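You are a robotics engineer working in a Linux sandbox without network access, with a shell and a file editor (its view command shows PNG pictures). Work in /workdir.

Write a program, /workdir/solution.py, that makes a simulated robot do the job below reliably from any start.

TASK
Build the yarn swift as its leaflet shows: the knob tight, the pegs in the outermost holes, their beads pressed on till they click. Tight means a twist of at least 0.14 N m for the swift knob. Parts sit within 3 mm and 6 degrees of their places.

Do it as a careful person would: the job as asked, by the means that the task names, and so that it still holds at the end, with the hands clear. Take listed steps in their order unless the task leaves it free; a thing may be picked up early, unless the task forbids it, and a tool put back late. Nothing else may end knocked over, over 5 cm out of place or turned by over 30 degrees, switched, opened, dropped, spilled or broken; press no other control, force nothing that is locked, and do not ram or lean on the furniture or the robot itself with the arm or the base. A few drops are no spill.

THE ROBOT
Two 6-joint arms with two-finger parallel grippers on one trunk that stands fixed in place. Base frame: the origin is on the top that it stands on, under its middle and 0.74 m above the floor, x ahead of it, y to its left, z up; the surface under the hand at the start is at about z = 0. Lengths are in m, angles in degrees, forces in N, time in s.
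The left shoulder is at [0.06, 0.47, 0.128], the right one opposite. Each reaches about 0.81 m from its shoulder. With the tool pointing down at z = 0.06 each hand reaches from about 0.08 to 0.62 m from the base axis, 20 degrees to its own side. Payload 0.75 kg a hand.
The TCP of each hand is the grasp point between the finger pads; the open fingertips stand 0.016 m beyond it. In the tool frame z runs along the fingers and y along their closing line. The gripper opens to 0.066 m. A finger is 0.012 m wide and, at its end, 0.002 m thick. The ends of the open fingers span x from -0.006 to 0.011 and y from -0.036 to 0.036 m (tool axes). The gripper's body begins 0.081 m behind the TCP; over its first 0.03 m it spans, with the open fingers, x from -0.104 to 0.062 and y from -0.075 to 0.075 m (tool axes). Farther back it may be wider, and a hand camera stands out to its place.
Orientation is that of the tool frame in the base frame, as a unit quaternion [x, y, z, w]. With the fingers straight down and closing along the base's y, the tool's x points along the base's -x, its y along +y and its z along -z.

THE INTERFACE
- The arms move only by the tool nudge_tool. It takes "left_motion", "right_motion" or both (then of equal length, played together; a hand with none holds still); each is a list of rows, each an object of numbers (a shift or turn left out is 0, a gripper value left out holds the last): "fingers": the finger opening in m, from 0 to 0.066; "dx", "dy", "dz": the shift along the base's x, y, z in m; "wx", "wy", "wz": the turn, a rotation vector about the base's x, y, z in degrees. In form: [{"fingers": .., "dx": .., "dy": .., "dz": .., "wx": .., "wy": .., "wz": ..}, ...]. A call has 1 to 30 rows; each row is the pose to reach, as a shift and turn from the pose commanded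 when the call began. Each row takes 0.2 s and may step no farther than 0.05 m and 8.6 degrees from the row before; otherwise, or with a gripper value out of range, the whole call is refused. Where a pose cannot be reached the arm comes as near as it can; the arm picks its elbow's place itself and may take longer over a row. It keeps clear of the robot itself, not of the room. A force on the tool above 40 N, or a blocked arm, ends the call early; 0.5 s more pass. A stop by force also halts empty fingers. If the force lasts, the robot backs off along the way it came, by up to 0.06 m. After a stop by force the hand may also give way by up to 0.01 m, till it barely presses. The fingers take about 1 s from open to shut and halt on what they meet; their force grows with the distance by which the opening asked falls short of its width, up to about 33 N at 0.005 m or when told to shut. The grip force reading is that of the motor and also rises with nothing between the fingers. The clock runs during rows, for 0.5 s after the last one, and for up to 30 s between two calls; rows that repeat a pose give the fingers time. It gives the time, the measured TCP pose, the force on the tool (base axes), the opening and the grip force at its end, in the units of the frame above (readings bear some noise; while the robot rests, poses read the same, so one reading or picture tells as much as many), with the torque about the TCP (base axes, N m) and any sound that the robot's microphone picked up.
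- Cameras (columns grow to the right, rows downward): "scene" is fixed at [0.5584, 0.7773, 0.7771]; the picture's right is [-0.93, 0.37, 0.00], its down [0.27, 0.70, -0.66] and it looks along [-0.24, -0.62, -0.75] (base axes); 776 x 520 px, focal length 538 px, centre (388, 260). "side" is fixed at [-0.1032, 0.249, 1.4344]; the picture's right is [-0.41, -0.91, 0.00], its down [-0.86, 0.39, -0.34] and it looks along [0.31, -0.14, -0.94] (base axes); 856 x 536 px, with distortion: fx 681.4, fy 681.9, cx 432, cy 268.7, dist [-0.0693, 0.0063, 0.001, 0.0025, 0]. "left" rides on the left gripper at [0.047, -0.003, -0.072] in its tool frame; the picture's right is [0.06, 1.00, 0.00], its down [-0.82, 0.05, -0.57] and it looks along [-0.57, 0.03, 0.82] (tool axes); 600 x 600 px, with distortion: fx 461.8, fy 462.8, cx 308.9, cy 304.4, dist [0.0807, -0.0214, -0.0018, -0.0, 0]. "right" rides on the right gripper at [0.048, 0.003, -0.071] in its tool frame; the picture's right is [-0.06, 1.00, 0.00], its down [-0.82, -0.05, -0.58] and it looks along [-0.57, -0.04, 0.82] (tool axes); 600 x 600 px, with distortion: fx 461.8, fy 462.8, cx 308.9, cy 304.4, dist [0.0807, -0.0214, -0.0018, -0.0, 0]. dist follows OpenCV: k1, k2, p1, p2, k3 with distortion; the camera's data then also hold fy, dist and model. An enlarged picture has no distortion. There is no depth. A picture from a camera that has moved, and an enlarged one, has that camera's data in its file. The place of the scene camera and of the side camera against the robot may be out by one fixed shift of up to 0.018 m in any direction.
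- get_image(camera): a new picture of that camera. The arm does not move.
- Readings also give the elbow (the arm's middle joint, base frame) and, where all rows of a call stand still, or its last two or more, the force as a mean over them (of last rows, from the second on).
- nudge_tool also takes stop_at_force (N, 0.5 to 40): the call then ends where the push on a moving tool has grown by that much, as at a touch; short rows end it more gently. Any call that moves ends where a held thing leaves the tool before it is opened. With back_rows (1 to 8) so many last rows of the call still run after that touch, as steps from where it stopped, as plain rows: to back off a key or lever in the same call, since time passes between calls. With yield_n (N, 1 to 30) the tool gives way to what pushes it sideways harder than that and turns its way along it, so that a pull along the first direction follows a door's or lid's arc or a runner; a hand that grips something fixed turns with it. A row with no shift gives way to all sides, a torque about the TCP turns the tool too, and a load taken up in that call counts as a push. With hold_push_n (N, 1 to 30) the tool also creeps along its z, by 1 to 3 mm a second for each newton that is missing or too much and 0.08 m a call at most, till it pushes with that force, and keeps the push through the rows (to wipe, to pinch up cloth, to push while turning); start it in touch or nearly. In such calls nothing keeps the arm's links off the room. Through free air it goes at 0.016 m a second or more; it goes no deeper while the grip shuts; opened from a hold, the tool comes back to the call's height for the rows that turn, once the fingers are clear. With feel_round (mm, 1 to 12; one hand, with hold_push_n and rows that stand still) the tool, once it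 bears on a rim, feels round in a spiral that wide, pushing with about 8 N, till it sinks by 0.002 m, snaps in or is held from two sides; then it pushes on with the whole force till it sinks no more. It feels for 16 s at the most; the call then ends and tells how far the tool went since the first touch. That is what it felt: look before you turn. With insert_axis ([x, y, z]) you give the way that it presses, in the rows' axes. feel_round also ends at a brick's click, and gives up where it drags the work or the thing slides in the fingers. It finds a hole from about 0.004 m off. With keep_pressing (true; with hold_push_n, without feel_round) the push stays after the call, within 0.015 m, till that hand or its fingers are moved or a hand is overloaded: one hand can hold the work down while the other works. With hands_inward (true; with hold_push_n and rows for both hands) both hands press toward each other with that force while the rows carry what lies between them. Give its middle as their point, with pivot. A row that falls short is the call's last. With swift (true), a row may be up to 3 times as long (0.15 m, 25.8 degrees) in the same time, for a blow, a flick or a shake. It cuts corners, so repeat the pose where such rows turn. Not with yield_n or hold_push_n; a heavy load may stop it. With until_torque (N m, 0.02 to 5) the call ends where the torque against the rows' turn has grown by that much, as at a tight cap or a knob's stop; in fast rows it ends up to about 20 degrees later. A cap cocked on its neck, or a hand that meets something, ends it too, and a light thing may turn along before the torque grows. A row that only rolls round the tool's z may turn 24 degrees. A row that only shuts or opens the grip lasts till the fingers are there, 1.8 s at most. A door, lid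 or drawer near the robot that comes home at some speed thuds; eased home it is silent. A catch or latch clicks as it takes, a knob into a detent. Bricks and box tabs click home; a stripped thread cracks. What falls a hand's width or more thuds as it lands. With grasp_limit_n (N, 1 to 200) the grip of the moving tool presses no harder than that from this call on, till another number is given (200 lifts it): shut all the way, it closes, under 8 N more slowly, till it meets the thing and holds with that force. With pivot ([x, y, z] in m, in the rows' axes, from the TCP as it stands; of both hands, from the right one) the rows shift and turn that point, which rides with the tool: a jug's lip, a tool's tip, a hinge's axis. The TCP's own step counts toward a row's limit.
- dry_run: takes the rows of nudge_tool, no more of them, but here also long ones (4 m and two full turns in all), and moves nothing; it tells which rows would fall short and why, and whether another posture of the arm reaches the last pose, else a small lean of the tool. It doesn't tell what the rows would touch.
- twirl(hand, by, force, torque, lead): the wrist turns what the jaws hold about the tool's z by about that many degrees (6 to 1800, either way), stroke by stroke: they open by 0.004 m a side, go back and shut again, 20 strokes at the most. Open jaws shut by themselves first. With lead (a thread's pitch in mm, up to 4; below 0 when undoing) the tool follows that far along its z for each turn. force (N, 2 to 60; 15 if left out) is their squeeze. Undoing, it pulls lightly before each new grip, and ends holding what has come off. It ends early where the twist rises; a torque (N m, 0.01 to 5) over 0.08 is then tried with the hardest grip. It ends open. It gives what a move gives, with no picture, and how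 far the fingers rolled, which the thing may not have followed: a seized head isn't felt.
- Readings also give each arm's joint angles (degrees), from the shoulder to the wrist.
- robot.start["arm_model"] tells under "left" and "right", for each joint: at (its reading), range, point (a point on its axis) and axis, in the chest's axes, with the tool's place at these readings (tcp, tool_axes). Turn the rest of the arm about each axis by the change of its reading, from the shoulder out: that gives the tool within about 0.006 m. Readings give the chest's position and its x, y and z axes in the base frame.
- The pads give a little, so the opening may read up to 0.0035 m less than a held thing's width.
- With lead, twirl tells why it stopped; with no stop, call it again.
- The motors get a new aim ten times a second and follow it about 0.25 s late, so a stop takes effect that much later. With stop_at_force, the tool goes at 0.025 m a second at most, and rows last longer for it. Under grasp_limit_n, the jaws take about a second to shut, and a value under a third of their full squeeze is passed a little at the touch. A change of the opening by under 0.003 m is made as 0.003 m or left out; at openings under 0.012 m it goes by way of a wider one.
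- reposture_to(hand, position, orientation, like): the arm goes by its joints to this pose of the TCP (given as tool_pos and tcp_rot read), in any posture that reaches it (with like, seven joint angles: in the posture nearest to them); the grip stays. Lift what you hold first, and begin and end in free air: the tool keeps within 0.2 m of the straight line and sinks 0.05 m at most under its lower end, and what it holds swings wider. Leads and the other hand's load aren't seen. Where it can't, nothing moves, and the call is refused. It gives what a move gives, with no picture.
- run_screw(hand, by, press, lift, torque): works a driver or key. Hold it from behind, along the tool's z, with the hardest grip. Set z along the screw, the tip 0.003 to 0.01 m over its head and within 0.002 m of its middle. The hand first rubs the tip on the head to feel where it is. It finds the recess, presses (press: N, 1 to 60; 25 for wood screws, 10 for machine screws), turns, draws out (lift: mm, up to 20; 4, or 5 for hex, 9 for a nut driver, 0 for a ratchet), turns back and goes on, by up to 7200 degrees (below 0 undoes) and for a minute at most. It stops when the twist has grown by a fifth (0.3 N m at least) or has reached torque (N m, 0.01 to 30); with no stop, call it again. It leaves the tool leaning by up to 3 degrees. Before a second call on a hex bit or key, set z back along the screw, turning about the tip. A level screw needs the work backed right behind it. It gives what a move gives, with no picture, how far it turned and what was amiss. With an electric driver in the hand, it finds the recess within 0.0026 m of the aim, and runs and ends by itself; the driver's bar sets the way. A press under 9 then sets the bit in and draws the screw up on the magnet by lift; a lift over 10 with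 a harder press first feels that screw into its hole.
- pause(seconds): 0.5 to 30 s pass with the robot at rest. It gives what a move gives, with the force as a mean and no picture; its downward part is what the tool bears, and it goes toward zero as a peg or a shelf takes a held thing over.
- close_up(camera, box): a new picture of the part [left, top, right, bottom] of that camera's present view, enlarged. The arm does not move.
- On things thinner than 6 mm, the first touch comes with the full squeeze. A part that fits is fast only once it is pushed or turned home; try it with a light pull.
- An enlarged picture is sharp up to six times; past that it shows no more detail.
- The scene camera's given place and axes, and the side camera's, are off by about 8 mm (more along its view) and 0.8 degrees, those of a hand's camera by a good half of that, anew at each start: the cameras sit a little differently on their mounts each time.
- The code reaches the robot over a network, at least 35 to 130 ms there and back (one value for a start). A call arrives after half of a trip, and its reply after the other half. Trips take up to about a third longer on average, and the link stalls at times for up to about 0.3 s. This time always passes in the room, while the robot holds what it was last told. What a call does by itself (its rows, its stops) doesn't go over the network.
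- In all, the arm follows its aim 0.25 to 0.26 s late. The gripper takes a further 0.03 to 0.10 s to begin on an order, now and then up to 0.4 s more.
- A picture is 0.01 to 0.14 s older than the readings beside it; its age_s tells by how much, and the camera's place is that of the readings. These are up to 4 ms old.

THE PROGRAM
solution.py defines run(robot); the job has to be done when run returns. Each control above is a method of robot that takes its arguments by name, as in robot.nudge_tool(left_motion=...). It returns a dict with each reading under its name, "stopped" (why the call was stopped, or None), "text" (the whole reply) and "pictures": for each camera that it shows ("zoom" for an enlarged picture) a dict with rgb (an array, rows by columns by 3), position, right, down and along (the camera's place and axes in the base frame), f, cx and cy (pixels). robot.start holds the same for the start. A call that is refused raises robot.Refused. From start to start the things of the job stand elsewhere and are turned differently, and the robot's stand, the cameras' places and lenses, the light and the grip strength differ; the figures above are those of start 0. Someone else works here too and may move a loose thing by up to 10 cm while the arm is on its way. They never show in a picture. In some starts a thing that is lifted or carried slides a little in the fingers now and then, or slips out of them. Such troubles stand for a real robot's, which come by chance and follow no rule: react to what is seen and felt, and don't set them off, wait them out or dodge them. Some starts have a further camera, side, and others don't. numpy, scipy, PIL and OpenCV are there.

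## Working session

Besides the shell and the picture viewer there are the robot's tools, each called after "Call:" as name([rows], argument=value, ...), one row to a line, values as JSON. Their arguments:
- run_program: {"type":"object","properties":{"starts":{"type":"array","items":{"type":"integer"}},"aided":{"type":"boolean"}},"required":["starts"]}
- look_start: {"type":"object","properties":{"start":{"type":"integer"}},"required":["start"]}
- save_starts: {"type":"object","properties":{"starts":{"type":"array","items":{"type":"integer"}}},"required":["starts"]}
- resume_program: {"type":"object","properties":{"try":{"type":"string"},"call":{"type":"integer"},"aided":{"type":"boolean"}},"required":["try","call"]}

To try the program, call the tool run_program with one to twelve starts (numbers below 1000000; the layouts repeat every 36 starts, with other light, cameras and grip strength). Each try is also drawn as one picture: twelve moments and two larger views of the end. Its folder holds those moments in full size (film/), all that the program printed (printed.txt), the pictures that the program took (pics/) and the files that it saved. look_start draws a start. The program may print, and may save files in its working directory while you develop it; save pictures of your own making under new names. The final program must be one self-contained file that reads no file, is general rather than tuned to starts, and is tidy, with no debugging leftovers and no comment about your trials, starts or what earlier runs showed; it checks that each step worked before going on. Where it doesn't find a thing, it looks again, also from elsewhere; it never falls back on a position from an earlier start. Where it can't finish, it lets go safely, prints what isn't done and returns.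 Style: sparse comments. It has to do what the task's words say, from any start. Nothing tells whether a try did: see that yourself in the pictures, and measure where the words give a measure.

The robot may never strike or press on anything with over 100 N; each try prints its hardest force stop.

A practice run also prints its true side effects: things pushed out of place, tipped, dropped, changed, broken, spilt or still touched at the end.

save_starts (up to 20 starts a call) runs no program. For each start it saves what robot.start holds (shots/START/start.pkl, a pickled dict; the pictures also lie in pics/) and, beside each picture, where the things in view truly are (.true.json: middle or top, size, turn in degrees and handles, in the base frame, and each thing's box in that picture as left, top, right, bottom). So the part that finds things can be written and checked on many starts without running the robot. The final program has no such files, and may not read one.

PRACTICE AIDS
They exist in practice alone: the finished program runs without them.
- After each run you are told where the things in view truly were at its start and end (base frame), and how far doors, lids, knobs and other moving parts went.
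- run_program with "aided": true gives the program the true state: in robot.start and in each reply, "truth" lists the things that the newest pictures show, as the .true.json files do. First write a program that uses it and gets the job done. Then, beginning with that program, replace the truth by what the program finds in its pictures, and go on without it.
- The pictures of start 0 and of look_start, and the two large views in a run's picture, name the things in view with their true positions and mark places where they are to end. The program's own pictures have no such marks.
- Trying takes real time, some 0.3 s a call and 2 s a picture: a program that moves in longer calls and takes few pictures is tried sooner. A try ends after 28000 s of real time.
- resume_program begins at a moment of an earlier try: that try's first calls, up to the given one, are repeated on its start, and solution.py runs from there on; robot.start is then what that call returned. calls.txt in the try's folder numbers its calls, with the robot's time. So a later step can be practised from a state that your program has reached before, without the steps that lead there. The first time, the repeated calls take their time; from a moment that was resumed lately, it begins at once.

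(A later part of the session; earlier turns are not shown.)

```bash
cd /workdir && cat src/a_arm.py src/b_shapes.py
```

```text
"""Builds the yarn swift with two soft arms, guided by their hand cameras. Metres and degrees."""
from collections import namedtuple
from copy import copy
from functools import lru_cache

import cv2
import numpy as np
from scipy.optimize import least_squares
from scipy.spatial.distance import cdist
from scipy.spatial.transform import Rotation

UP = np.array([0., 0., 1.])
FLAT = np.array([1., 1., 0.])
OPEN = .066


class Failed(Exception):
    """A step did not work."""


def norm(v):
    return np.linalg.norm(v, axis=-1)


def unit(v):
    return v / np.maximum(norm(v), 1e-12)[..., None]


def wrap(angle, period=360):
    return (angle + period / 2) % period - period / 2


def heading(angle):
    return np.array([np.cos(np.radians(angle)), np.sin(np.radians(angle)), 0.])


def bearing(v):
    return np.degrees(np.arctan2(v[1], v[0]))


def rot_z(angle):
    c, s, _ = heading(angle)
    return np.array([[c, -s, 0], [s, c, 0], [0, 0, 1]])


def rot_y(angle):
    c, s, _ = heading(angle)
    return np.array([[c, 0, s], [0, 1, 0], [-s, 0, c]])


def turn(vector):
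    return cv2.Rodrigues(np.radians(np.asarray(vector, float)))[0]


def turn_of(R):
    return Rotation.from_matrix(R).as_rotvec(degrees=True)


def tilt_of(R):
    return np.degrees(np.arccos(np.clip(R[2, 2], -1, 1)))


def tilt_between(A, B):
    return np.degrees(np.arccos(np.clip((np.sum(A * B) - 1) / 2, -1, 1)))


def align(a, b):
    """The smallest rotation that takes the direction a to b."""
    return turn(unit(np.cross(a, b)) * np.degrees(np.arccos(np.clip(a @ b, -1, 1))))


def segment_distance(X, a, b):
    t = np.clip(((X - a) * (b - a)).sum(-1) / np.maximum(norm(b - a) ** 2, 1e-12), 0, 1)
    return norm(X - a - t[..., None] * (b - a))


def ball_line(a, b, radius, count):
    return np.c_[np.linspace(a, b, count), np.full(count, radius)]


def ball_ring(middle, reach, radius):
    around = np.linspace(0, 360, int(5 * reach / radius), endpoint=False)
    return np.array([[*(middle + reach * heading(a)), radius] for a in around])


def tool_axes(azimuth, pitch=0.):
    """Fingers down, closing across the azimuth; a negative pitch points them along it."""
    return rot_z(azimuth) @ rot_y(pitch) @ np.diag([-1., 1., -1.])


def camera_axes(picture):
    u, _, v = np.linalg.svd(np.array([picture['right'], picture['down'], picture['along']], float).T)
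    return u @ v


@lru_cache
def hand_boxes(gap):
    """Lowest and highest corners of boxes around the hand, in tool axes."""
    z = np.array([16, 9, 1, -10, -26, -46, -70])
    grown, y = np.minimum((16 - z[1:]) / 58, 1), gap * 500
    boxes = [((-4 - 24 * g, side * y, low), (8 + 20 * g, side * (y + 2 + 25 * g), high))
             for g, low, high in zip(grown, z[1:], z) for side in (1, -1)]
    boxes += [((-25, -75, -98), (25, 75, -70)), ((25, -14, -95), (63, 14, -72)),
              ((-120, -25, -140), (0, 25, -90)), ((-42, -42, -230), (42, 42, -98))]
    return np.min(boxes, 1) / 1000, np.max(boxes, 1) / 1000


class Link:
    """The robot, with its newest readings and what it has heard."""

    def __init__(self, robot):
        self.robot, self.readings, self.sounds, self.adrift = robot, robot.start, '', {'left', 'right'}

    def call(self, name, **arguments):
        try:
            reply = getattr(self.robot, name)(**arguments)
        except self.robot.Refused as refusal:
            raise Failed(f'{name} was refused: {refusal}')
        if reply.get('stopped'):
            self.adrift = {'left', 'right'}
        if 'left_tool_pos' in reply:
            self.readings = reply
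        self.sounds += ' ' + str(reply.get('heard') or '')
        return reply


class Arm:
    UPPER, FORE, HAND = np.array([.0596, 0, .3]), .3, .1998
    LOW = np.array([-170, -90, 20, -165, 8, -170])
    HIGH = np.array([170, 68, 168, 165, 123, 170])
    FRICTION = np.array([.3, .55, .45, .2, .15, .33])
    # Spread of the errors: joint zeros, camera turn and shift, base shift and turn.
    ERRORS = np.r_[1.5, 1, 1, 4, 3, 4, [.4] * 3, [.004] * 3, [.006] * 3, [.5] * 3]

    def __init__(self, link, name):
        self.link, self.name = link, name
        start = link.readings
        model, picture = start['arm_model'][name], start['pictures'][name]
        self.shoulder = np.add(start['chest position'], model['point'][1])
        self.side = 1 if name == 'right' else -1
        p, R = self.read_pose()
        self.mount = R.T @ (picture['position'] - p), R.T @ camera_axes(picture)
        self.errors = np.zeros(18)
        self.command = self.joints()
        self.load = self.offset = self.load_axes = self.table_colour = None

    def read(self, key):
        return self.link.readings[f'{self.name}_{key}']

    def read_pose(self):
        return np.array(self.read('tool_pos')), Rotation.from_quat(self.read('tcp_rot')).as_matrix()

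    def chain(self, q):
        """Nominal elbow, wrist, TCP and tool axes."""
        R = rot_z(q[0]) @ rot_y(q[1])
        elbow = self.shoulder + R @ self.UPPER
        R = R @ rot_y(q[2])
        wrist = elbow + R[:, 2] * self.FORE
        R = R @ rot_z(q[3]) @ rot_y(q[4]) @ rot_z(q[5])
        return elbow, wrist, wrist + R[:, 2] * self.HAND, R

    def unchain(self, p, R):
        w = p - R[:, 2] * self.HAND - self.shoulder
        upper, bend = norm(self.UPPER), np.arctan2(self.UPPER[0], self.UPPER[2])
        e = np.arccos(np.clip((w @ w - upper ** 2 - self.FORE ** 2) / (2 * upper * self.FORE), -1, 1))
        lift = np.arctan2(norm(w[:2]), w[2]) - np.arctan2(self.FORE * np.sin(e), upper + self.FORE * np.cos(e))
        q = np.degrees([np.arctan2(w[1], w[0]), lift - bend, e + bend])
        M = (rot_z(q[0]) @ rot_y(q[1] + q[2])).T @ R
        return np.r_[q, bearing(M[:, 2]), tilt_of(M), bearing(M[2] * [-1, 1, 1])]

    def joints(self):
        return self.unchain(*self.read_pose())

    def pose(self, q=None, errors=None):
        """The true TCP and tool axes at these joint readings."""
        e = self.errors if errors is None else errors
        p, R = self.chain((self.joints() if q is None else q) + e[:6])[2:]
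        B = turn(e[15:])
        return B @ (p - self.shoulder) + self.shoulder + e[12:15], B @ R

    def camera(self, q, errors=None):
        e = self.errors if errors is None else errors
        p, R = self.pose(q, e)
        return p + R @ (self.mount[0] + e[9:12]), R @ turn(e[6:9]) @ self.mount[1]

    def solve(self, p, R):
        e = self.errors
        B = turn(e[15:])
        return self.unchain(B.T @ (p - self.shoulder - e[12:15]) + self.shoulder, B.T @ R) - e[:6]

    def slack(self, q):
        return min((q - self.LOW).min(), (self.HIGH - q).min())

    def point(self, offset, q=None):
        p, R = self.pose(q)
        return p + R @ offset

    def rates(self, offset):
        """How a point of the hand moves per degree of each joint."""
        q = self.joints()
        return np.array([self.point(offset, q + d) - self.point(offset, q - d) for d in np.eye(6) / 2]).T

    def sag(self, q):
        return np.array([0, 2 * norm((self.chain(q)[1] - self.shoulder)[:2]), .5, 0, 0, 0])

    def play(self, commands, fingers=None, **options):
        """Sends joint commands as rows; returns why the motion was stopped, if it was."""
        for first in range(0, len(commands), 30):
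            p0, R0 = self.chain(self.command)[2:]
            rows = []
            for q in commands[first:first + 30]:
                p, R = self.chain(q)[2:]
                rows.append(dict(zip(('dx', 'dy', 'dz', 'wx', 'wy', 'wz'), np.r_[p - p0, turn_of(R @ R0.T)].tolist())))
                if fingers is not None:
                    rows[-1]['fingers'] = float(np.clip(fingers, 0, OPEN))
            stopped = self.link.call('nudge_tool', **{self.name + '_motion': rows}, **options)['stopped']
            self.command = self.joints() if stopped else q.copy()
            if stopped:
                return stopped
        return None

    def run(self, commands, fingers=None):
        stopped = self.play(commands, fingers)
        if stopped:
            raise Failed(f'the {self.name} arm was stopped: {stopped}')

    def push(self, goal, rows):
        self.run(np.linspace(self.command, goal, max(rows, len(self.bridge(self.command, goal))) + 1)[1:])

    def grip(self, opening):
        self.play([self.command], opening)
        return self.gap()

    def sync(self):
        """Ties the commanded pose to the measured one; only in free air."""
        q = self.joints()
        q = q - self.sag(q)
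        p, R = self.chain(q)[2:]
        try:
            self.link.call('reposture_to', hand=self.name, position=p.tolist(),
                           orientation=Rotation.from_matrix(R).as_quat().tolist())
        except Failed:
            return
        self.command = q
        self.link.adrift.discard(self.name)

    def line(self, q, p, R=None):
        """Joints along the straight way from the joints q to a pose."""
        p0, R0 = self.pose(q)
        w = turn_of(R @ R0.T) if R is not None else np.zeros(3)
        n = int(max(norm(p - p0) / .012, norm(w) / 4)) + 1
        way = [self.solve(p0 + (p - p0) * t, turn(w * t) @ R0) for t in np.arange(1, n + 1) / n]
        return [q] + [np.clip(s, self.LOW - 2, self.HIGH + 2) for s in way]

    def follow(self, legs, speed=.035, fingers=None):
        """Runs through legs of joint waypoints, leading each joint by its friction and sag."""
        rows = [legs[0][0]]
        for leg in legs:
            leg = np.array(leg)
            poses = [self.chain(q)[2:] for q in leg]
            steps = [max(norm(b[0] - a[0]) / speed, tilt_between(a[1], b[1]) / 7, abs(d).max() / 7, 1e-6)
                     for a, b, d in zip(poses, poses[1:], np.diff(leg, axis=0))]
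            gone = np.r_[0, np.cumsum(steps)]
            n = int(gone[-1] + 1.7)
            marks = np.minimum(np.arange(1, n + 1) / (n - .7), 1) * gone[-1]
            rows += list(np.array([np.interp(marks, gone, joint) for joint in leg.T]).T)
        lead = self.command + self.sag(rows[0]) - rows[0]
        commands = [self.command]
        for a, b in zip(rows, rows[1:]):
            lead = np.clip(lead + 4 * (b - a), -self.FRICTION, self.FRICTION)
            commands += self.bridge(commands[-1], b + lead - self.sag(b))
        self.run(commands[1:], fingers)

    def bridge(self, a, b):
        """Rows from one command to the next within the limits of a step."""
        (p0, R0), (p1, R1) = self.chain(a)[2:], self.chain(b)[2:]
        n = int(max(norm(p1 - p0) / .046, tilt_between(R0, R1) / 8.2)) + 1
        return list(np.linspace(a, b, n + 1)[1:])

    def move(self, p, R=None, speed=.012, fingers=None):
        self.follow([self.line(self.joints(), np.asarray(p, float), R)], speed, fingers)

    def rise(self, height, speed=.02):
        self.move(self.pose()[0] + height * UP, speed=speed)

    def nudge(self, offset, shift, rows=2):
        """Shifts a point of the hand a little, by the three joints that do so most finely."""
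        q, step = self.joints(), np.zeros(6)
        step[[1, 3, 4]] = np.linalg.solve(self.rates(offset)[:, [1, 3, 4]], shift)
        self.push(q - self.sag(q) + (abs(step) > .08) * (.9 * step + self.FRICTION * np.sign(step)), rows)

    def settle(self, offset, X, tolerance=.0007, in_height=.0012, tries=4):
        for _ in range(tries):
            miss = X - self.point(offset)
            miss[2] *= abs(miss[2]) > in_height
            if norm(miss) < tolerance:
                return
            self.nudge(offset, miss)

    def press(self, depth, rows=3):
        """Leans on what lies below, as hard as if to sink by that depth."""
        q, goal = self.joints(), self.command.copy()
        step = depth / -self.rates(np.zeros(3))[2, 1]
        goal[1] = q[1] + step + self.FRICTION[1] * np.sign(step) - self.sag(q)[1]
        self.push(goal, rows)

    def relax(self):
        self.push(self.joints() - self.sag(self.joints()), 2)

    def rub(self, offset, X, tries):
        """Slides a point of the load over a rim towards X, pressing lightly; tells whether it dropped in."""
        drag, last = .0015, None
        for k in range(tries):
            q, P, rates = self.joints(), self.point(offset), self.rates(offset)
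            if P[2] < X[2] - .002:
                break
            miss, touching = (X - P)[:2], P[2] < X[2] + .002
            if last is not None:
                went = (P - last[0])[:2] @ last[1] / (last[1] @ last[1])
                drag = np.clip(drag + .001 * (went < .4) - .0007 * (went > 1.6), .0005, .005)
            if touching and norm(miss) < .0007:
                miss = .001 * heading(137 * k)[:2]
            last = (P, miss) if touching else None
            lean = np.linalg.solve(rates[:2, 3:5], miss * (1 + drag / norm(miss) if touching else .5))
            goal = self.command.copy()
            goal[3:5] = lean + (q[3:5] + self.FRICTION[3:5] * np.clip(lean / .15, -1, 1) if touching else goal[3:5])
            goal[1] = q[1] + (X[2] - P[2] - .0035) / rates[2, 1] + self.FRICTION[1] - self.sag(q)[1]
            self.push(goal, 5)
        return self.point(offset)[2] < X[2] - .002

    def roll(self, angle, step=22, **options):
        """Turns about the tool's z, clockwise from above; returns why it was stopped, if it was."""
        return self.play(np.linspace(self.command, self.command + np.eye(6)[5] * angle, int(abs(angle) / step) + 2)[1:], **options)

    def take(self, part):
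        p, R = self.pose()
        self.load, self.offset, self.load_axes = part, (part.p - p) @ R, R.T @ part.R

    def carry(self):
        if self.load:
            p, R = self.pose()
            self.load.p, self.load.R = p + R @ self.offset, R @ self.load_axes

    def gap(self):
        return round(self.read('finger_gap'), 3)

    def holds(self):
        return self.load is not None and .004 < self.gap() < self.load.hold.width + .012

    def slid(self):
        """How far the load has slid from between the pads."""
        hold = self.load.hold
        return norm((self.offset + self.load_axes[:, 2] * hold.height - hold.bite * UP)[self.load.is_bar:])

    def balls(self):
        """The arm with its load, as an obstacle."""
        q = self.joints()
        (p, R), (elbow, wrist) = self.pose(), self.chain(q + self.errors[:6])[:2]
        P = np.vstack([np.stack(np.meshgrid(*[np.linspace(a, b, int((b - a) / .025) + 2) for a, b in zip(*box)]), -1).reshape(-1, 3)
                       for box in zip(*hand_boxes(self.gap()))])
        self.carry()
        return np.vstack([np.c_[P @ R.T + p, np.full(len(P), .005)], ball_line(elbow, wrist, .04, 8),
                          ball_line(self.shoulder, elbow, .045, 8), self.load.balls() if self.load else np.zeros((0, 4))])

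    def clearance(self, q, gap, balls, loaded=False):
        """How near the arm would come to the balls or to itself."""
        (p, R), (elbow, wrist) = self.pose(q), self.chain(q + self.errors[:6])[:2]
        room = (segment_distance(balls[:, :3], elbow, wrist) - balls[:, 3]).min() - .04
        own = [ball_line(self.shoulder * FLAT + .04 * UP, self.shoulder, .055, 3), ball_line(self.shoulder, elbow, .04, 8),
               ball_line(elbow, .7 * wrist + .3 * elbow, .015, 8)]
        balls = np.vstack([balls[norm(balls[:, :3] - p + .06 * R[:, 2]) < .25], *own])
        P, (low, high) = (balls[:, :3] - p) @ R, hand_boxes(gap)
        distance = norm(np.maximum(np.maximum(low - P[:, None], P[:, None] - high), 0)).min(1)
        if loaded:
            held = self.load.shape.balls()
            distance = np.minimum(distance, (cdist(P, held[:, :3] @ self.load_axes.T + self.offset) - held[:, 3]).min(1))
        distance -= balls[:, 3]
        return min(room, distance[:-8].min(), 5 * distance[-8:].min())

class Shape:
    """A solid with its origin in the middle of its underside."""
    colour, height, radius, plain = '', 0, 0, .5

    def paint(self, P):
        return np.full(len(P), list(COLOURS).index(self.colour))

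    def entry(self, origin, directions):
        """How far along each ray the solid is first met; infinite for a miss."""
        middle, reach = UP * self.height / 2, np.hypot(self.radius, self.height / 2)
        nearest = directions @ (middle - origin)
        t = nearest[:, None] + np.linspace(-reach, reach, int(np.clip(reach / .0008, 30, 130)))
        hit = self.inside(origin + directions[:, None] * t[..., None]) & (t > 0)
        return np.where(hit, t, np.inf).min(1)


class Turned(Shape):
    def __init__(self, colour, millimetres, plain=.5):
        self.colour, self.profile, self.plain = colour, np.array(millimetres) / 1000, plain
        self.radius, self.height = self.profile.max(0)
        self.outer = self.profile[:self.profile[:, 1].argmax() + 1]

    def inside(self, P, skin=.0004):
        z = P[..., 2]
        r = np.interp(z, self.outer[:, 1] + np.arange(len(self.outer)) * 1e-9, self.outer[:, 0])
        return (z > self.outer[0, 1] + skin) & (z < self.height - skin) & (np.hypot(P[..., 0], P[..., 1]) < r - skin)

    def edges(self, eye, step):
        """Points and tangents of the outline and the sharp edges that face the eye."""
        profile, runs = self.profile, np.diff(self.profile, axis=0)
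        normals = unit(runs[:, ::-1] * [1, -1])
        away, toward = norm(eye[:2]), np.arctan2(eye[1], eye[0])
        points, tangents = [], []
        for i, (r, z) in enumerate(profile[1:-1], 1):
            a = np.linspace(0, 2 * np.pi, int(np.clip(2 * np.pi * r / step, 14, 200)), endpoint=False)
            below, above = (normals[j, 0] * (away * np.cos(a) - r) + normals[j, 1] * (eye[2] - z) > 0 for j in (i - 1, i))
            convex, sharp = normals[i - 1] @ runs[i] < 0, normals[i - 1] @ normals[i] < .8
            a = a[(below != above) & convex | below & above & sharp] + toward
            points.append(np.c_[r * np.cos(a), r * np.sin(a), np.full(len(a), z)])
            tangents.append(np.c_[-np.sin(a), np.cos(a), 0 * a])
        for (r, z), run, normal in zip(profile, runs, normals):
            k = (normal[0] * r - normal[1] * (eye[2] - z)) / (normal[0] * away + 1e-12)
            n = int(norm(run) / step + .5)
            if run[1] > 0 and abs(k) < 1 and n:
                for a in toward + np.arccos(k), toward - np.arccos(k):
                    lift = np.array([[np.cos(a), np.sin(a), 0], UP])
                    points.append(([r, z] + run * (np.arange(n)[:, None] + .5) / n) @ lift)
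                    tangents.append(np.tile(unit(run @ lift), (n, 1)))
        return np.vstack(points), np.vstack(tangents)

    @lru_cache
    def balls(self):
        z = np.linspace(self.outer[0, 1] + .004, self.height - .004, int(self.height / .009) + 1)
        r = np.interp(z, self.outer[:, 1], self.outer[:, 0])
        return np.array([[*(max(b - .006, 0) * heading(a)[:2]), h, min(b, .006)] for h, b in zip(z, r)
                         for a in np.linspace(0, 360, int(b / .0025) if b > .008 else 1, endpoint=False)])


class Bead(Shape):
    colour, height, radius = 'yellow', .024, .0131
    middle = UP * .011

    def inside(self, P, skin=.0004):
        return (norm(P - self.middle) < self.radius - skin) & (P[..., 2] > skin)

    def edges(self, eye, step):
        sight, k = unit(eye - self.middle), self.radius / norm(eye - self.middle)
        u = unit(np.cross(sight, [.3, .9, .1]))
        v = np.cross(sight, u)
        a = np.linspace(0, 2 * np.pi, int(np.clip(2 * np.pi * self.radius / step, 14, 200)), endpoint=False)[:, None]
        P = self.middle + self.radius * (k * sight + np.sqrt(1 - k * k) * (np.cos(a) * u + np.sin(a) * v))
        return P[P[:, 2] > 0], (np.cos(a) * v - np.sin(a) * u)[P[:, 2] > 0]

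    def balls(self):
        return np.array([[*self.middle, self.radius]])


class Bar(Shape):
    """An arm of the cross, along its x axis."""
    colour, height, radius, width = 'wood', .016, .165, .028
    NOTCH, BAND, HOLES = .0142, (.0404, .0745), (.09, .12, .15)

    def __init__(self, band, notch_up):
        self.band, self.notch_up = band, notch_up
        L, W, H, N = self.radius, self.width / 2, self.height, self.NOTCH
        floor, roof = (0, H / 2) if notch_up else (H / 2, H)
        lines = []
        for x in 1, -1:
            for y in 1, -1:
                side = (0, y, 0)
                lines += [((x * N, y * W, H), (x * L, y * W, H), UP, side), ((x * N, y * W, 0), (x * L, y * W, 0), -UP, side),
                          ((0, y * W, roof), (x * N, y * W, roof), UP, side), ((0, y * W, floor), (x * N, y * W, floor), -UP, side),
                          ((x * L, y * W, 0), (x * L, y * W, H), (x, 0, 0), side)]
                lines += [((x * b, y * W, 0), (x * b, y * W, H), side, side) for b in self.BAND]
            lines += [((x * L, -W, H), (x * L, W, H), UP, (x, 0, 0)), ((x * L, -W, 0), (x * L, W, 0), -UP, (x, 0, 0))]
            lines += [((x * b, -W, H), (x * b, W, H), UP, UP) for b in self.BAND]
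        self.lines = np.array(lines, float)
        self.holes = [(0, roof, .00415)] + [(x * h, H - .0003, .00505) for x in (1, -1) for h in self.HOLES]

    def paint(self, P):
        banded = (abs(P[:, 0]) > self.BAND[0]) & (abs(P[:, 0]) < self.BAND[1])
        return np.where(banded, list(COLOURS).index(self.band), list(COLOURS).index('wood'))

    def inside(self, P, skin=.0004):
        x, y, z = abs(P[..., 0]), abs(P[..., 1]), P[..., 2] - self.height / 2
        notch = (x < self.NOTCH + skin) & ((z if self.notch_up else -z) > -skin)
        return (x < self.radius - skin) & (y < self.width / 2 - skin) & (abs(z) < self.height / 2 - skin) & ~notch

    def edges(self, eye, step):
        points, tangents = [], []
        for a, b, one, other in self.lines:
            facing = (eye - a) @ one > 0, (eye - a) @ other > 0
            n = int(norm(b - a) / step + .5)
            if n and (facing[0] != facing[1] or facing[0] and one @ other > 0):
                points.append(a + (b - a) * (np.arange(n)[:, None] + .5) / n)
                tangents.append(np.tile(unit(b - a), (n, 1)))
        a = np.arange(14) * np.pi / 7
        for x, z, r in self.holes:
            points.append(np.c_[x + r * np.cos(a), r * np.sin(a), np.full(14, z)])
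            tangents.append(np.c_[-np.sin(a), np.cos(a), 0 * a])
        return np.vstack(points), np.vstack(tangents)

    @lru_cache
    def balls(self):
        return np.array([[x, y, .008, .009] for x in np.linspace(-.157, .157, 27) for y in (-.006, .006)])


# Brightness, red against blue and green against both, as logarithms over the table's colour; then their spreads.
COLOURS = {
    'table': (0, 0, 0, .2, .05, .025),
    'green': (-.5, .14, .15, .22, .06, .035),
    'wood': (-.15, .85, .03, .25, .12, .025),
    'yellow': (-.28, 1.36, .32, .28, .17, .06),
    'purple': (-.5, .3, -.42, .22, .08, .08),
    'white': (.25, .33, 0, .2, .06, .025),
    'teal': (-.37, -.49, .35, .25, .22, .1),
    'orange': (-.2, 1.24, -.08, .25, .14, .03),
    'brown': (-.62, .89, -.01, .16, .07, .02),
    'black': (-1.2, .24, -.01, .35, .08, .03),
}

SHAPES = {
    'foot': Turned('green', [(0, 0), (65, 1.2), (65, 9.2), (62, 11), (26, 17), (22.8, 21.7), (3.9, 22), (3.9, 116.5),
                             (2.8, 118), (0, 118)]),
    'column': Turned('wood', [(0, 0), (20, 0), (20, 8), (14, 16), (14, 34), (20, 42), (20, 50), (4.15, 50), (4.15, 49)]),
    'ring': Turned('white', [(0, 0), (19.8, .2), (19.9, 8.7), (4.15, 9), (4.15, 8)]),
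    'teal arm': Bar('teal', True),
    'orange arm': Bar('orange', False),
    'collar': Turned('yellow', [(0, 0), (11.6, 0), (11.9, 8.4), (4.15, 9), (4.15, 8)]),
    'knob': Turned('purple', [(0, 0), (16.2, 0), (16.8, 3), (16.8, 17), (14.3, 20), (0, 20)], .27),
    'peg': Turned('wood', [(0, 11), (8, 11), (8, 19), (7, 23), (7, 81), (4, 81), (4, 88), (3.3, 89), (0, 89)]),
    'bead': Bead(),
}

# Where a part is held: its width there, the height on the part and how far beyond the TCP the pads touch.
Hold = namedtuple('Hold', 'width height bite')
HOLDS = {
    'foot': Hold(.008, .056, .01), 'column': Hold(.04, .005, .0125), 'ring': Hold(.04, .005, .0125),
    'teal arm': Hold(.028, .005, .0125), 'orange arm': Hold(.028, .012, .01), 'collar': Hold(.024, .005, .0125),
    'knob': Hold(.033, .01, .009), 'peg': Hold(.014, .034, .01), 'bead': Hold(.026, .011, .007),
}
# The parts on the spindle in their order, and the heights of their undersides.
SEATS = {'column': .022, 'ring': .072, 'teal arm': .081, 'orange arm': .081, 'collar': .097, 'knob': .107}
KIT = {**dict.fromkeys(SEATS, 1), 'peg': 4, 'bead': 4}


class Part:
    def __init__(self, kind, p, R=None):
        self.kind, self.shape, self.hold = kind, SHAPES[kind], HOLDS[kind]
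        self.is_bar = isinstance(self.shape, Bar)
        self.p, self.R = np.array(p, float), np.eye(3) if R is None else R

    def world(self, P):
        return P @ self.R.T + self.p

    def local(self, X):
        return (X - self.p) @ self.R

    def shift(self, pivot, motion):
        R = turn(motion[3:])
        self.p, self.R = pivot + R @ (self.p - pivot) + motion[:3], R @ self.R
        return self

    def balls(self):
        balls = self.shape.balls()
        return np.c_[self.world(balls[:, :3]), balls[:, 3]]
```

```bash
cd /workdir && cat src/c_view.py src/d_find.py
```

```text
def finger_corners(gap, side):
    """Corners of a hull around one finger, in tool axes."""
    rings = ((.0165, -.0035, .008, 0, .002), (-.035, -.024, .025, .004, .026), (-.05, -.028, .028, .005, .027))
    rings = [*np.linspace(*rings[:2], 5), rings[2]]
    return np.array([(x, side * (gap / 2 + y), z) for z, x0, x1, y0, y1 in rings for x in (x0, x1) for y in (y0, y1)])


class View:
    """A hand camera's picture, placed by the arm's present calibration."""

    def __init__(self, arm, picture, screens=()):
        self.arm, self.gap, self.screens = arm, arm.read('finger_gap'), screens
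        R = camera_axes(picture) @ arm.mount[1].T
        self.q = arm.unchain(picture['position'] - R @ arm.mount[0], R)
        self.f = np.array([picture['f'], picture.get('fy', picture['f'])], float)
        self.centre = np.array([picture['cx'], picture['cy']]) - .5
        self.distortion = np.array(picture.get('dist', np.zeros(5)), float)
        self.rgb = np.asarray(picture['rgb'])[..., :3]
        self.size = np.array(self.rgb.shape[1::-1])
        self.place()
        self.table = self.table_colour() if arm.table_colour is None else arm.table_colour
        self.cache = {}

    def place(self, fingers=(1, -1)):
        """Takes the camera's pose from the calibration, and masks these fingers and the screens."""
        self.p, self.R = self.arm.camera(self.q)
        p, R = self.arm.pose(self.q)
        mask = np.zeros(self.rgb.shape[:2], np.uint8)
        for corners in [finger_corners(self.gap, side) @ R.T + p for side in fingers] + [
                box for box in self.screens if ((box - self.p) @ self.R[:, 2]).min() > .02]:
            cv2.fillConvexPoly(mask, cv2.convexHull(np.clip(self.project(corners), -5000, 5000).astype(np.int32)), 1)
        margin = self.f[0] * (.016 if self.arm.errors.any() else .08)
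        self.free = cv2.distanceTransform(1 - mask, cv2.DIST_L2, 3) > margin
        self.free[:3] = self.free[-3:] = self.free[:, :3] = self.free[:, -3:] = False

    def between_fingers(self):
        """This view for what the hand holds: the fingers hide none of it, but their shade turns wood brown."""
        view, classes = copy(self), self.classes.copy()
        classes[..., list(COLOURS).index('wood')] += classes[..., list(COLOURS).index('brown')]
        view.cache = {**self.cache, 'classes': classes}
        view.place(())
        return view

    def table_colour(self):
        X = np.mgrid[0:.5:.01, -.5:.5:.01, 0:1].reshape(3, -1).T
        u = self.project(X)
        rgb = self.at(self.rgb, u)[self.at(self.free, u)].astype(float) + 1
        if len(rgb) < 20:
            rgb = self.rgb[self.free][::50].astype(float) + 1
        blueness = rgb[:, 2] / rgb[:, 0]
        usual = np.median(blueness[blueness >= np.median(blueness) * .9])
        return np.median(rgb[abs(np.log(blueness / usual)) <= .08], axis=0)

    def project(self, X):
        C = (X - self.p) @ self.R
        depth = np.maximum(C[..., 2], 1e-3)
        x, y = C[..., 0] / depth, C[..., 1] / depth
        k1, k2, p1, p2, k3 = self.distortion
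        r = np.minimum(x * x + y * y, 1.2)
        g = 1 + r * (k1 + r * (k2 + r * k3))
        near = r < 1.2
        return np.stack([x * g + near * (2 * p1 * x * y + p2 * (r + 2 * x * x)),
                         y * g + near * (2 * p2 * x * y + p1 * (r + 2 * y * y))], -1) * self.f + self.centre

    def at(self, image, u):
        i = np.clip(np.rint(u), 0, self.size - 1).astype(int)
        return image[i[..., 1], i[..., 0]]

    def sees(self, X):
        return self.at(self.free, self.project(X))

    def tones(self):
        logs = np.log((cv2.GaussianBlur(self.rgb.astype(np.float32), (0, 0), 1) + 8) / np.float32(self.table + 8))
        return logs @ np.float32([[1 / 3, 1, -.5], [1 / 3, 0, 1], [1 / 3, -1, -.5]])

    @property
    def classes(self):
        """For each pixel, how likely each of COLOURS is, from 0 to 255."""
        if 'classes' not in self.cache:
            tones = self.tones()
            fits = np.dstack([(1 + (((tones - c[:3]) / c[3:]) ** 2).sum(2) / 5) ** -4 / c[3:].prod()
                              for c in np.float32(list(COLOURS.values()))])
            self.cache['classes'] = (255 * fits / (fits.sum(2, keepdims=True) + .3)).astype(np.uint8)
        return self.cache['classes']

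    def share(self, colour, u):
        return self.at(self.classes[..., list(COLOURS).index(colour)], u) / 255

    @property
    def contrast(self):
        if 'contrast' not in self.cache:
            rgb = cv2.GaussianBlur(self.rgb.astype(np.float32), (0, 0), .8) / np.float32(self.table)
            self.cache['contrast'] = rgb @ np.float32([[1 / 3, 1.5, -1.5], [1 / 3, 0, 3], [1 / 3, -1.5, -1.5]])
        return self.cache['contrast']

    def nearest_edges(self, u, normals, reach):
        """Offsets along the normals to the most likely edge, and its strength."""
        t = np.arange(-reach - 1.5, reach + 1.6, .5)
        profile = 0
        for aside in -1.5, 0, 1.5:
            w = np.float32(u[:, None] + t[:, None] * normals[:, None] + aside * normals[:, None, ::-1] * [1, -1])
            profile = profile + cv2.remap(self.contrast, w[..., 0], w[..., 1], cv2.INTER_LINEAR, borderMode=cv2.BORDER_REPLICATE) / 3
        slope = norm(profile[:, 2:] - profile[:, :-2])
        a, b, c, t = slope[:, :-2], slope[:, 1:-1], slope[:, 2:], t[2:-2]
        merit = np.where((b >= a) & (b >= c), np.sqrt(b) * np.exp(-.75 * (t / reach) ** 2), 0)
        best = np.arange(len(u)), merit.argmax(1)
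        a, b, c = a[best], b[best], c[best]
        return t[best[1]] + np.clip(.25 * (a - c) / np.minimum(a - 2 * b + c, -1e-6), -.5, .5), b * (merit[best] > 0)

    def hidden(self, X, parts):
        out = np.zeros(len(X), bool)
        rays = unit(X - self.p)
        for part in parts:
            eye, directions = part.local(self.p), rays @ part.R
            middle = UP * part.shape.height / 2 - eye
            close = ~out & (norm(np.cross(directions, middle)) < np.hypot(part.shape.radius, part.shape.height / 2))
            if close.any():
                out[close] = part.shape.entry(eye, directions[close]) < norm(X - self.p)[close] - .0005
        return out

    def outline(self, part, others=(), pixels=6):
        """World points of the part's visible edges, with their tangents."""
        eye = part.local(self.p)
        P, T = part.shape.edges(eye, norm(eye) / self.f[0] * pixels)
        X, T = part.world(P), T @ part.R.T
        keep = self.sees(X)
        keep[keep] = ~self.hidden(X[keep], {part, *others})
        return X[keep], T[keep]

    def measure(self, part, others, reach):
        """Edge points, how their offsets change as they move, the offsets in pixels and their weights."""
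        X, T = self.outline(part, others)
        if not len(X):
            return X, X, np.zeros(0), np.zeros(0)
        u = self.project(X)
        normals = unit(self.project(X + 1e-4 * T) - u)[:, ::-1] * [1, -1]
        offsets, strength = self.nearest_edges(u, normals, reach)
        slopes = np.stack([((self.project(X + d) - u) * normals).sum(1) for d in np.eye(3) * 1e-5], 1) / 1e-5
        return X, slopes, offsets, np.clip((strength - .008) / .04, 0, 1)

    def match(self, part, shifts, others=()):
        """How well the colours inside and outside the outline agree, for each shift of the part."""
        eye = part.local(self.p)
        P, T = part.shape.edges(eye, max(part.shape.radius / 14, .003))
        aside = unit(np.cross(T, P - eye)) * max(.0022, 2.2 * norm(eye) / self.f[0])
        P = np.vstack([P + aside, P - aside])
        rays = unit(P - eye)
        depth = part.shape.entry(eye, rays)
        on = np.isfinite(depth)
        P[on] = eye + rays[on] * depth[on, None]
        rim = np.tile(on[:len(T)] != on[len(T):], 2)
        rim &= (part.kind != 'foot') | (P[:, 2] < .015)
        P, on = P[rim], on[rim]
        X = part.world(P)
        u = self.project(X + shifts[:, None])
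        seen = self.at(self.free, u) & ~self.hidden(X, set(others) - {part})
        i = np.clip(np.rint(u), 0, self.size - 1).astype(int)
        agree = self.classes[i[..., 1], i[..., 0], part.shape.paint(P)] / 255 * seen
        inner, outer = (agree[:, m].sum(1) / np.maximum(seen[:, m].sum(1), .45 * m.sum() + 1) for m in (on, ~on))
        return inner - outer


def robust(offsets, weights, scale):
    return weights / (1 + (offsets / scale) ** 2) ** 1.5


def fit(views, parts, spread, others=(), pivot=None, axes=np.eye(3), reaches=(7, 4, 2.5, 2)):
    """Moves the parts as one body onto their edges; returns the share of their outline that is met.

    spread is how far they may be from where they are now: shifts, then turns about the pivot, in the given axes.
    """
    pivot = parts[0].p.copy() if pivot is None else pivot
    basis = np.kron(np.eye(2), axes) * spread
    total, met = np.zeros(6), 0
    for reach in reaches:
        X, slopes, offsets, weights = map(np.concatenate, zip(*[
            view.measure(part, [*parts, *others], reach) for view in views for part in parts]))
        if len(X) < 10:
            return 0
        J = np.c_[slopes, np.radians(np.cross(X - pivot, slopes))] @ basis
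        step = np.zeros(6)
        for scale in reach, reach / 2, reach / 3, reach / 4, reach / 4:
            w = robust(offsets - J @ step, weights, scale) / max(.8, reach / 3) ** 2
            step = np.linalg.solve(J.T @ (J * w[:, None]) + np.eye(6), J.T @ (w * offsets) - total)
        for part in parts:
            part.shift(pivot, basis @ step)
        pivot, total = pivot + (basis @ step)[:3], total + step
        met = np.mean((abs(offsets - J @ step) < 1) * (weights > .2))
    return met


def grid(reach, step, axes=np.eye(3)[:2]):
    t = np.arange(-int(reach / step), int(reach / step) + 1) * step
    return np.stack(np.meshgrid(*[t] * len(axes)), -1).reshape(-1, len(axes)) @ axes


def spot_foot(view):
    """The foot as this one view places it, whatever the calibration, or None."""
    green = view.classes[..., list(COLOURS).index('green')] > 100
    green = cv2.morphologyEx(np.uint8(green & view.free), cv2.MORPH_OPEN, np.ones((5, 5)))
    _, _, stats, centres = cv2.connectedComponentsWithStats(green)
    best, best_match = None, .45
    for area, centre in zip(stats[1:, 4], centres[1:]):
        ray = unit(view.R @ np.r_[(centre - view.centre) / view.f, 1])
        distance = (.012 - view.p[2]) / min(ray[2], -.1)
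        if distance > .8 or not .3 < area / (np.pi * (.065 * view.f[0] / distance) ** 2 * max(-ray[2], .1)) < 2.5:
            continue
        foot = Part('foot', view.p + ray * distance - .012 * UP)
        shifts = (grid(.04, .004)[:, None] + grid(.16 * distance, .02 * distance, ray[None])).reshape(-1, 3)
        scores = view.match(foot, shifts)
        if scores.max() > best_match:
            foot.p += shifts[scores.argmax()]
            best, best_match = foot, scores.max()
    if best and fit([view], [best], [.02, .02, .02, 5, 5, 0], reaches=(9, 7, 5, 3, 2)) > .45:
        return best
    return None


def calibrate_roughly(arms, sightings):
    """Finds the arms' errors from views of the foot; returns the foot."""
    middle = np.median([foot.p[:2] for _, foot in sightings], axis=0)
    seen = [(view, (foot.p - view.p) @ view.R, foot.R[:, 2] @ view.R) for view, foot in sightings
            if norm(foot.p[:2] - middle) < .12]

    def misfit(x, scale):
        errors = dict(zip(arms, x[2:].reshape(len(arms), -1) * Arm.ERRORS))
        out = [x[2:]]
        for view, offset, normal in seen:
            p, R = view.arm.camera(view.q, errors[view.arm])
            miss, ray = p + R @ offset - [*x[:2], 0], R @ unit(offset)
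            r = np.r_[(miss - .8 * ray * (ray @ miss)) / (.003 * norm(offset)), (R @ normal)[:2] / .015]
            out.append(r * scale / (norm(r) + 1e-9) * np.sqrt(np.log1p(r @ r / scale ** 2)))
        return np.concatenate(out)

    x = np.r_[middle, np.zeros(18 * len(arms))]
    for scale in 20, 4:
        x = least_squares(misfit, x, x_scale='jac', max_nfev=30, args=(scale,)).x
    for arm, errors in zip(arms, x[2:].reshape(len(arms), -1)):
        arm.errors = errors * Arm.ERRORS
    return Part('foot', [*x[:2], 0])


def calibrate(arms, views, parts, reaches):
    """Adjusts the arms' errors and the parts' places on the table to all edges in all views."""
    first = 18 * len(arms)
    size = first + 3 * len(parts)
    for reach in reaches:
        blocks = []
        for view in views:
            view.place()
            moved = [view.arm.camera(view.q, view.arm.errors + d) for d in np.diag(Arm.ERRORS) / 100]
            twists = 100 * np.array([np.r_[p - view.p, np.radians(turn_of(R @ view.R.T))] for p, R in moved])
            for k, part in enumerate(parts):
                X, slopes, offsets, weights = view.measure(part, parts, reach)
                J = np.zeros((len(X), size))
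                a = 18 * arms.index(view.arm)
                J[:, a:a + 18] = -np.c_[slopes, np.cross(X - view.p, slopes)] @ twists.T
                J[:, first + 3 * k:][:, :2] = slopes[:, :2] * .01
                if part.is_bar:
                    J[:, first + 3 * k + 2] = np.radians(np.cross(X - part.p, slopes)[:, 2])
                blocks.append((J, offsets, weights * min(1, (60 / (len(X) + 1)) ** .5)))
        J, offsets, weights = map(np.concatenate, zip(*blocks))
        total = np.r_[np.concatenate([arm.errors / Arm.ERRORS for arm in arms]), np.zeros(size - first)]
        step = np.zeros(size)
        for scale in reach, reach / 2, reach / 3, reach / 4:
            w = robust(offsets - J @ step, weights, scale)
            step = np.linalg.solve(J.T @ (J * w[:, None]) + np.eye(size), J.T @ (w * offsets) - total)
        for arm, d in zip(arms, step[:first].reshape(-1, 18)):
            arm.errors = arm.errors + d * Arm.ERRORS
        for part, d in zip(parts, step[first:].reshape(-1, 3)):
            part.shift(part.p, np.r_[d[:2] * .01, 0, 0, 0, d[2]])
    for view in views:
        view.place()
    return np.median(abs(offsets - J @ step))


class Table:
    """The table from above: where it is bare, and where the leaflets and the wall stand."""
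    CELL = .005

    def __init__(self, views):
        self.cells = np.moveaxis(np.mgrid[-.1:.8:self.CELL, -.7:.7:self.CELL, 0:1][..., 0], 0, -1)
        bare, white, count = np.zeros((3, *self.cells.shape[:2]))
        for view in views:
            u = view.project(self.cells)
            seen = view.at(view.free, u) & (norm(self.cells - view.p) < 3 * view.p[2])
            bare = np.maximum(bare, seen * view.share('table', u))
            white, count = white + seen * view.share('white', u), count + seen
        bare = cv2.morphologyEx(np.uint8(bare > .6), cv2.MORPH_OPEN, np.ones((3, 3)))
        paper = cv2.blur((white / np.maximum(count, 1) > .3) * 1., (7, 7)) > .3
        paper = np.uint8(paper & (bare == 0) & (self.cells[..., 0] > .33))
        paper = cv2.morphologyEx(paper, cv2.MORPH_OPEN, np.ones((7, 15)))
        self.depth = np.cumsum(np.maximum.accumulate(paper), axis=0) * self.CELL
        _, labels, stats, _ = cv2.connectedComponentsWithStats(bare & (self.depth == 0))
        top = cv2.findNonZero(np.uint8(labels == 1 + stats[1:, 4].argmax()))
        self.top = cv2.fillConvexPoly(np.zeros_like(bare), cv2.convexHull(top), 1) & (self.depth < .012)
        self.room = cv2.distanceTransform(self.top, cv2.DIST_L2, 5) * self.CELL
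        self.bare = bare > 0

    def at(self, image, X):
        i = np.rint((X - self.cells[0, 0])[..., :2] / self.CELL).astype(int)
        i = np.clip(i, 0, np.array(image.shape) - 1)
        return image[i[..., 0], i[..., 1]]

    def balls(self, parts):
        """The leaning leaflets, and whatever else covers the table apart from these parts."""
        depth, cells = self.depth[::2, ::4], self.cells[::2, ::4]
        slope = (depth > 0) & (depth < .2)
        leaflets = np.c_[cells[slope][:, :2] + [.008, 0], depth[slope] * 1.37 - .006, np.full(slope.sum(), .01)]
        covered = (self.top > 0) & ~self.bare & (self.depth == 0)
        for part in parts:
            half = part.R[:, 0] * (part.shape.radius - .014) * part.is_bar
            reach = .028 if part.is_bar else part.shape.radius + .014
            covered &= (segment_distance(self.cells, part.p - half, part.p + half) > reach) | (part.kind == 'peg')
        covered = cv2.erode(np.uint8(covered), np.ones((3, 3)))
        cells = self.cells[::2, ::2][cv2.dilate(covered, np.ones((2, 2)))[::2, ::2] > 0]
        return np.vstack([leaflets, np.c_[cells + .013 * UP, np.full(len(cells), .007)]])


def merit(views, part, others=()):
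    """Fits a part that stands on the table; tells from 0 to 1 how well its edges and colours agree."""
    views = [view for view in views if len(view.outline(part, others)[0]) >= 8]
    if not views:
        return 0
    edges = fit(views, [part], [.004, .004, 0, 0, 0, 3 * part.is_bar], others, reaches=(4, 3, 2))
    colours = sorted(view.match(part, np.zeros((1, 3)), others)[0] for view in views)
    return edges * max(np.mean(colours[len(colours) // 2:]), 0)


def peaks(places, scores, floor, apart):
    out = []
    for i in np.argsort(-scores):
        if scores[i] < floor:
            break
        if all(norm(places[i] - places[j]) > apart for j in out):
            out.append(i)
    return out


def round_places(views, kind, table):
    shape, base = SHAPES[kind], .009 * (kind == 'peg')
    cells = np.mgrid[-.1:.75:.0025, -.7:.7:.0025, base:1].reshape(3, -1).T
    cells = cells[table.at(table.room, cells) > 0]
    total = np.zeros(len(cells))
    for view in views:
        coloured = cv2.dilate(view.classes[..., list(COLOURS).index(shape.colour)], np.ones((9, 9))) * view.free
        likely = np.flatnonzero((view.at(coloured, view.project(cells + UP * (.012 if kind == 'foot' else shape.height * .6))) > 150)
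                                & (norm(cells - view.p) < .7))
        tiles = np.floor(cells[likely] / .08) @ [100, 1, 0]
        for tile in np.unique(tiles):
            members = likely[tiles == tile]
            middle = cells[members].mean(0)
            total[members] += np.maximum(view.match(Part(kind, middle), cells[members] - middle), 0) ** 2
    return [Part(kind, cells[i]) for i in peaks(cells, total, .2, .02)[:12]]


def bar_places(views, kind, table):
    shape, X = SHAPES[kind], table.cells + UP * Bar.height
    colours, total = 0, 1e-3
    for view in views:
        u = view.project(X)
        weight = view.at(view.free, u) * view.p[2] ** 4 / norm(X - view.p) ** 6
        colours, total = colours + weight * [view.share(shape.band, u), view.share('wood', u)], total + weight
    band, wood = np.float32(colours / total * table.top)
    around, scores, yaws = grid(.171, table.CELL).reshape(69, 69, 3).transpose(1, 0, 2), [], np.arange(0, 180, 2)
    for yaw in yaws:
        x, y, _ = np.moveaxis(abs(around @ rot_z(yaw)), -1, 0)
        on, banded = (x < shape.radius) & (y < shape.width / 2), (x > Bar.BAND[0]) & (x < Bar.BAND[1])
        scores.append(np.prod([cv2.filter2D(image, -1, np.float32(mask / mask.sum()))
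                               for image, mask in ((band, on & banded), (wood, on & ~banded))], axis=0).ravel())
    cells, scores = table.cells.reshape(-1, 3), np.array(scores)
    places = [Part(kind, cells[i], rot_z(yaws[scores[:, i].argmax()])) for i in peaks(cells, scores.max(0), .08, .05)[:3]]
    for place in places:
        fit(views, [place], [.005, .005, 0, 0, 0, 3], reaches=(10, 7))
    return places


def detect(views, wanted, table, known=()):
    """Finds the wanted number of each kind of part on the table, apart from the known ones."""
    ranked = []
    kinds = set(wanted) | ({'bead', 'collar'} if {'bead', 'collar'} & set(wanted) else set())
    for kind in sorted(kinds):
        places = (bar_places if isinstance(SHAPES[kind], Bar) else round_places)(views, kind, table)
        ranked += [(merit(views, place, known), place) for place in places]
    taken = []
    for score, place in sorted(ranked, key=lambda entry: -entry[0]):
        if score > .18 and all(norm((place.p - other.p)[:2]) > .015 or other.p[2] > .03 for other in [*known, *taken]):
            place.score = score
            taken.append(place)
    return [place for kind, count in wanted.items() for place in [t for t in taken if t.kind == kind][:count]]


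def relocate(views, parts, reach, others=(), step=.0015):
    """Shifts parts that stand on the table to where their colours fit best."""
    shifts = grid(reach, step)
    scores = sum(view.match(part, shifts, [*parts, *others]) for view in views for part in parts)
    best = shifts[np.argmax(scores - .1 * norm(shifts) / reach)]
    for part in parts:
        part.p = part.p + best


def likeliest(views, guesses, shifts, count, others=()):
    """The few guesses whose colours fit best, each moved by its best shift."""
    scores = np.array([sum(view.match(guess, shifts, others) for view in views) - 2 * norm(shifts) for guess in guesses])
    return [Part(guesses[i].kind, guesses[i].p + shifts[scores[i].argmax()], guesses[i].R) for i in np.argsort(-scores.max(1))[:count]]


def fit_load(view, part):
    """Fits the part that the camera's own hand holds, however it has slid; returns the share of its outline met."""
    view, (p, R) = view.between_fingers(), view.arm.pose()
    pads, long = p + R[:, 2] * part.hold.bite, part.is_bar or part.shape.height > .04

    def refine(guess, lean, reaches):
        guess, lean = copy(guess), lean * (part.kind != 'bead')
        fit([view], [guess], [.003, .001 + lean / 3000, .003, lean, lean, part.is_bar], (), pads, R, reaches)
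        met = fit([view], [guess], [.002, .001, .002, long, 2 * long, part.is_bar], (), pads, R, (4, 3, 2, 2))
        return met - .08 * (lean > 0 and not long), guess

    slid, = likeliest([view], [part], grid(.008, .001, R.T[::2]), 1)
    fits = [refine(part, 0, ()), refine(slid, 0, (12, 8, 5)), refine(slid, 3, (14, 9, 6, 4))]
    if max(met for met, _ in fits) < part.shape.plain:
        guesses = [copy(part).shift(pads, np.r_[0, 0, 0, angles]).shift(pads, np.r_[depth * R[:, 2], 0, 0, 0])
                   for angles in grid(30, 7.5, R.T[:2]) for depth in np.arange(0, part.shape.height, .015)]
        fits += [refine(guess, 6, (20, 14, 9, 6, 4)) for guess in likeliest([view], guesses, grid(.0095, .003, R.T), 8)]
    met, best = max(fits, key=lambda entry: entry[0])
    part.p, part.R = best.p, best.R
    return met
```

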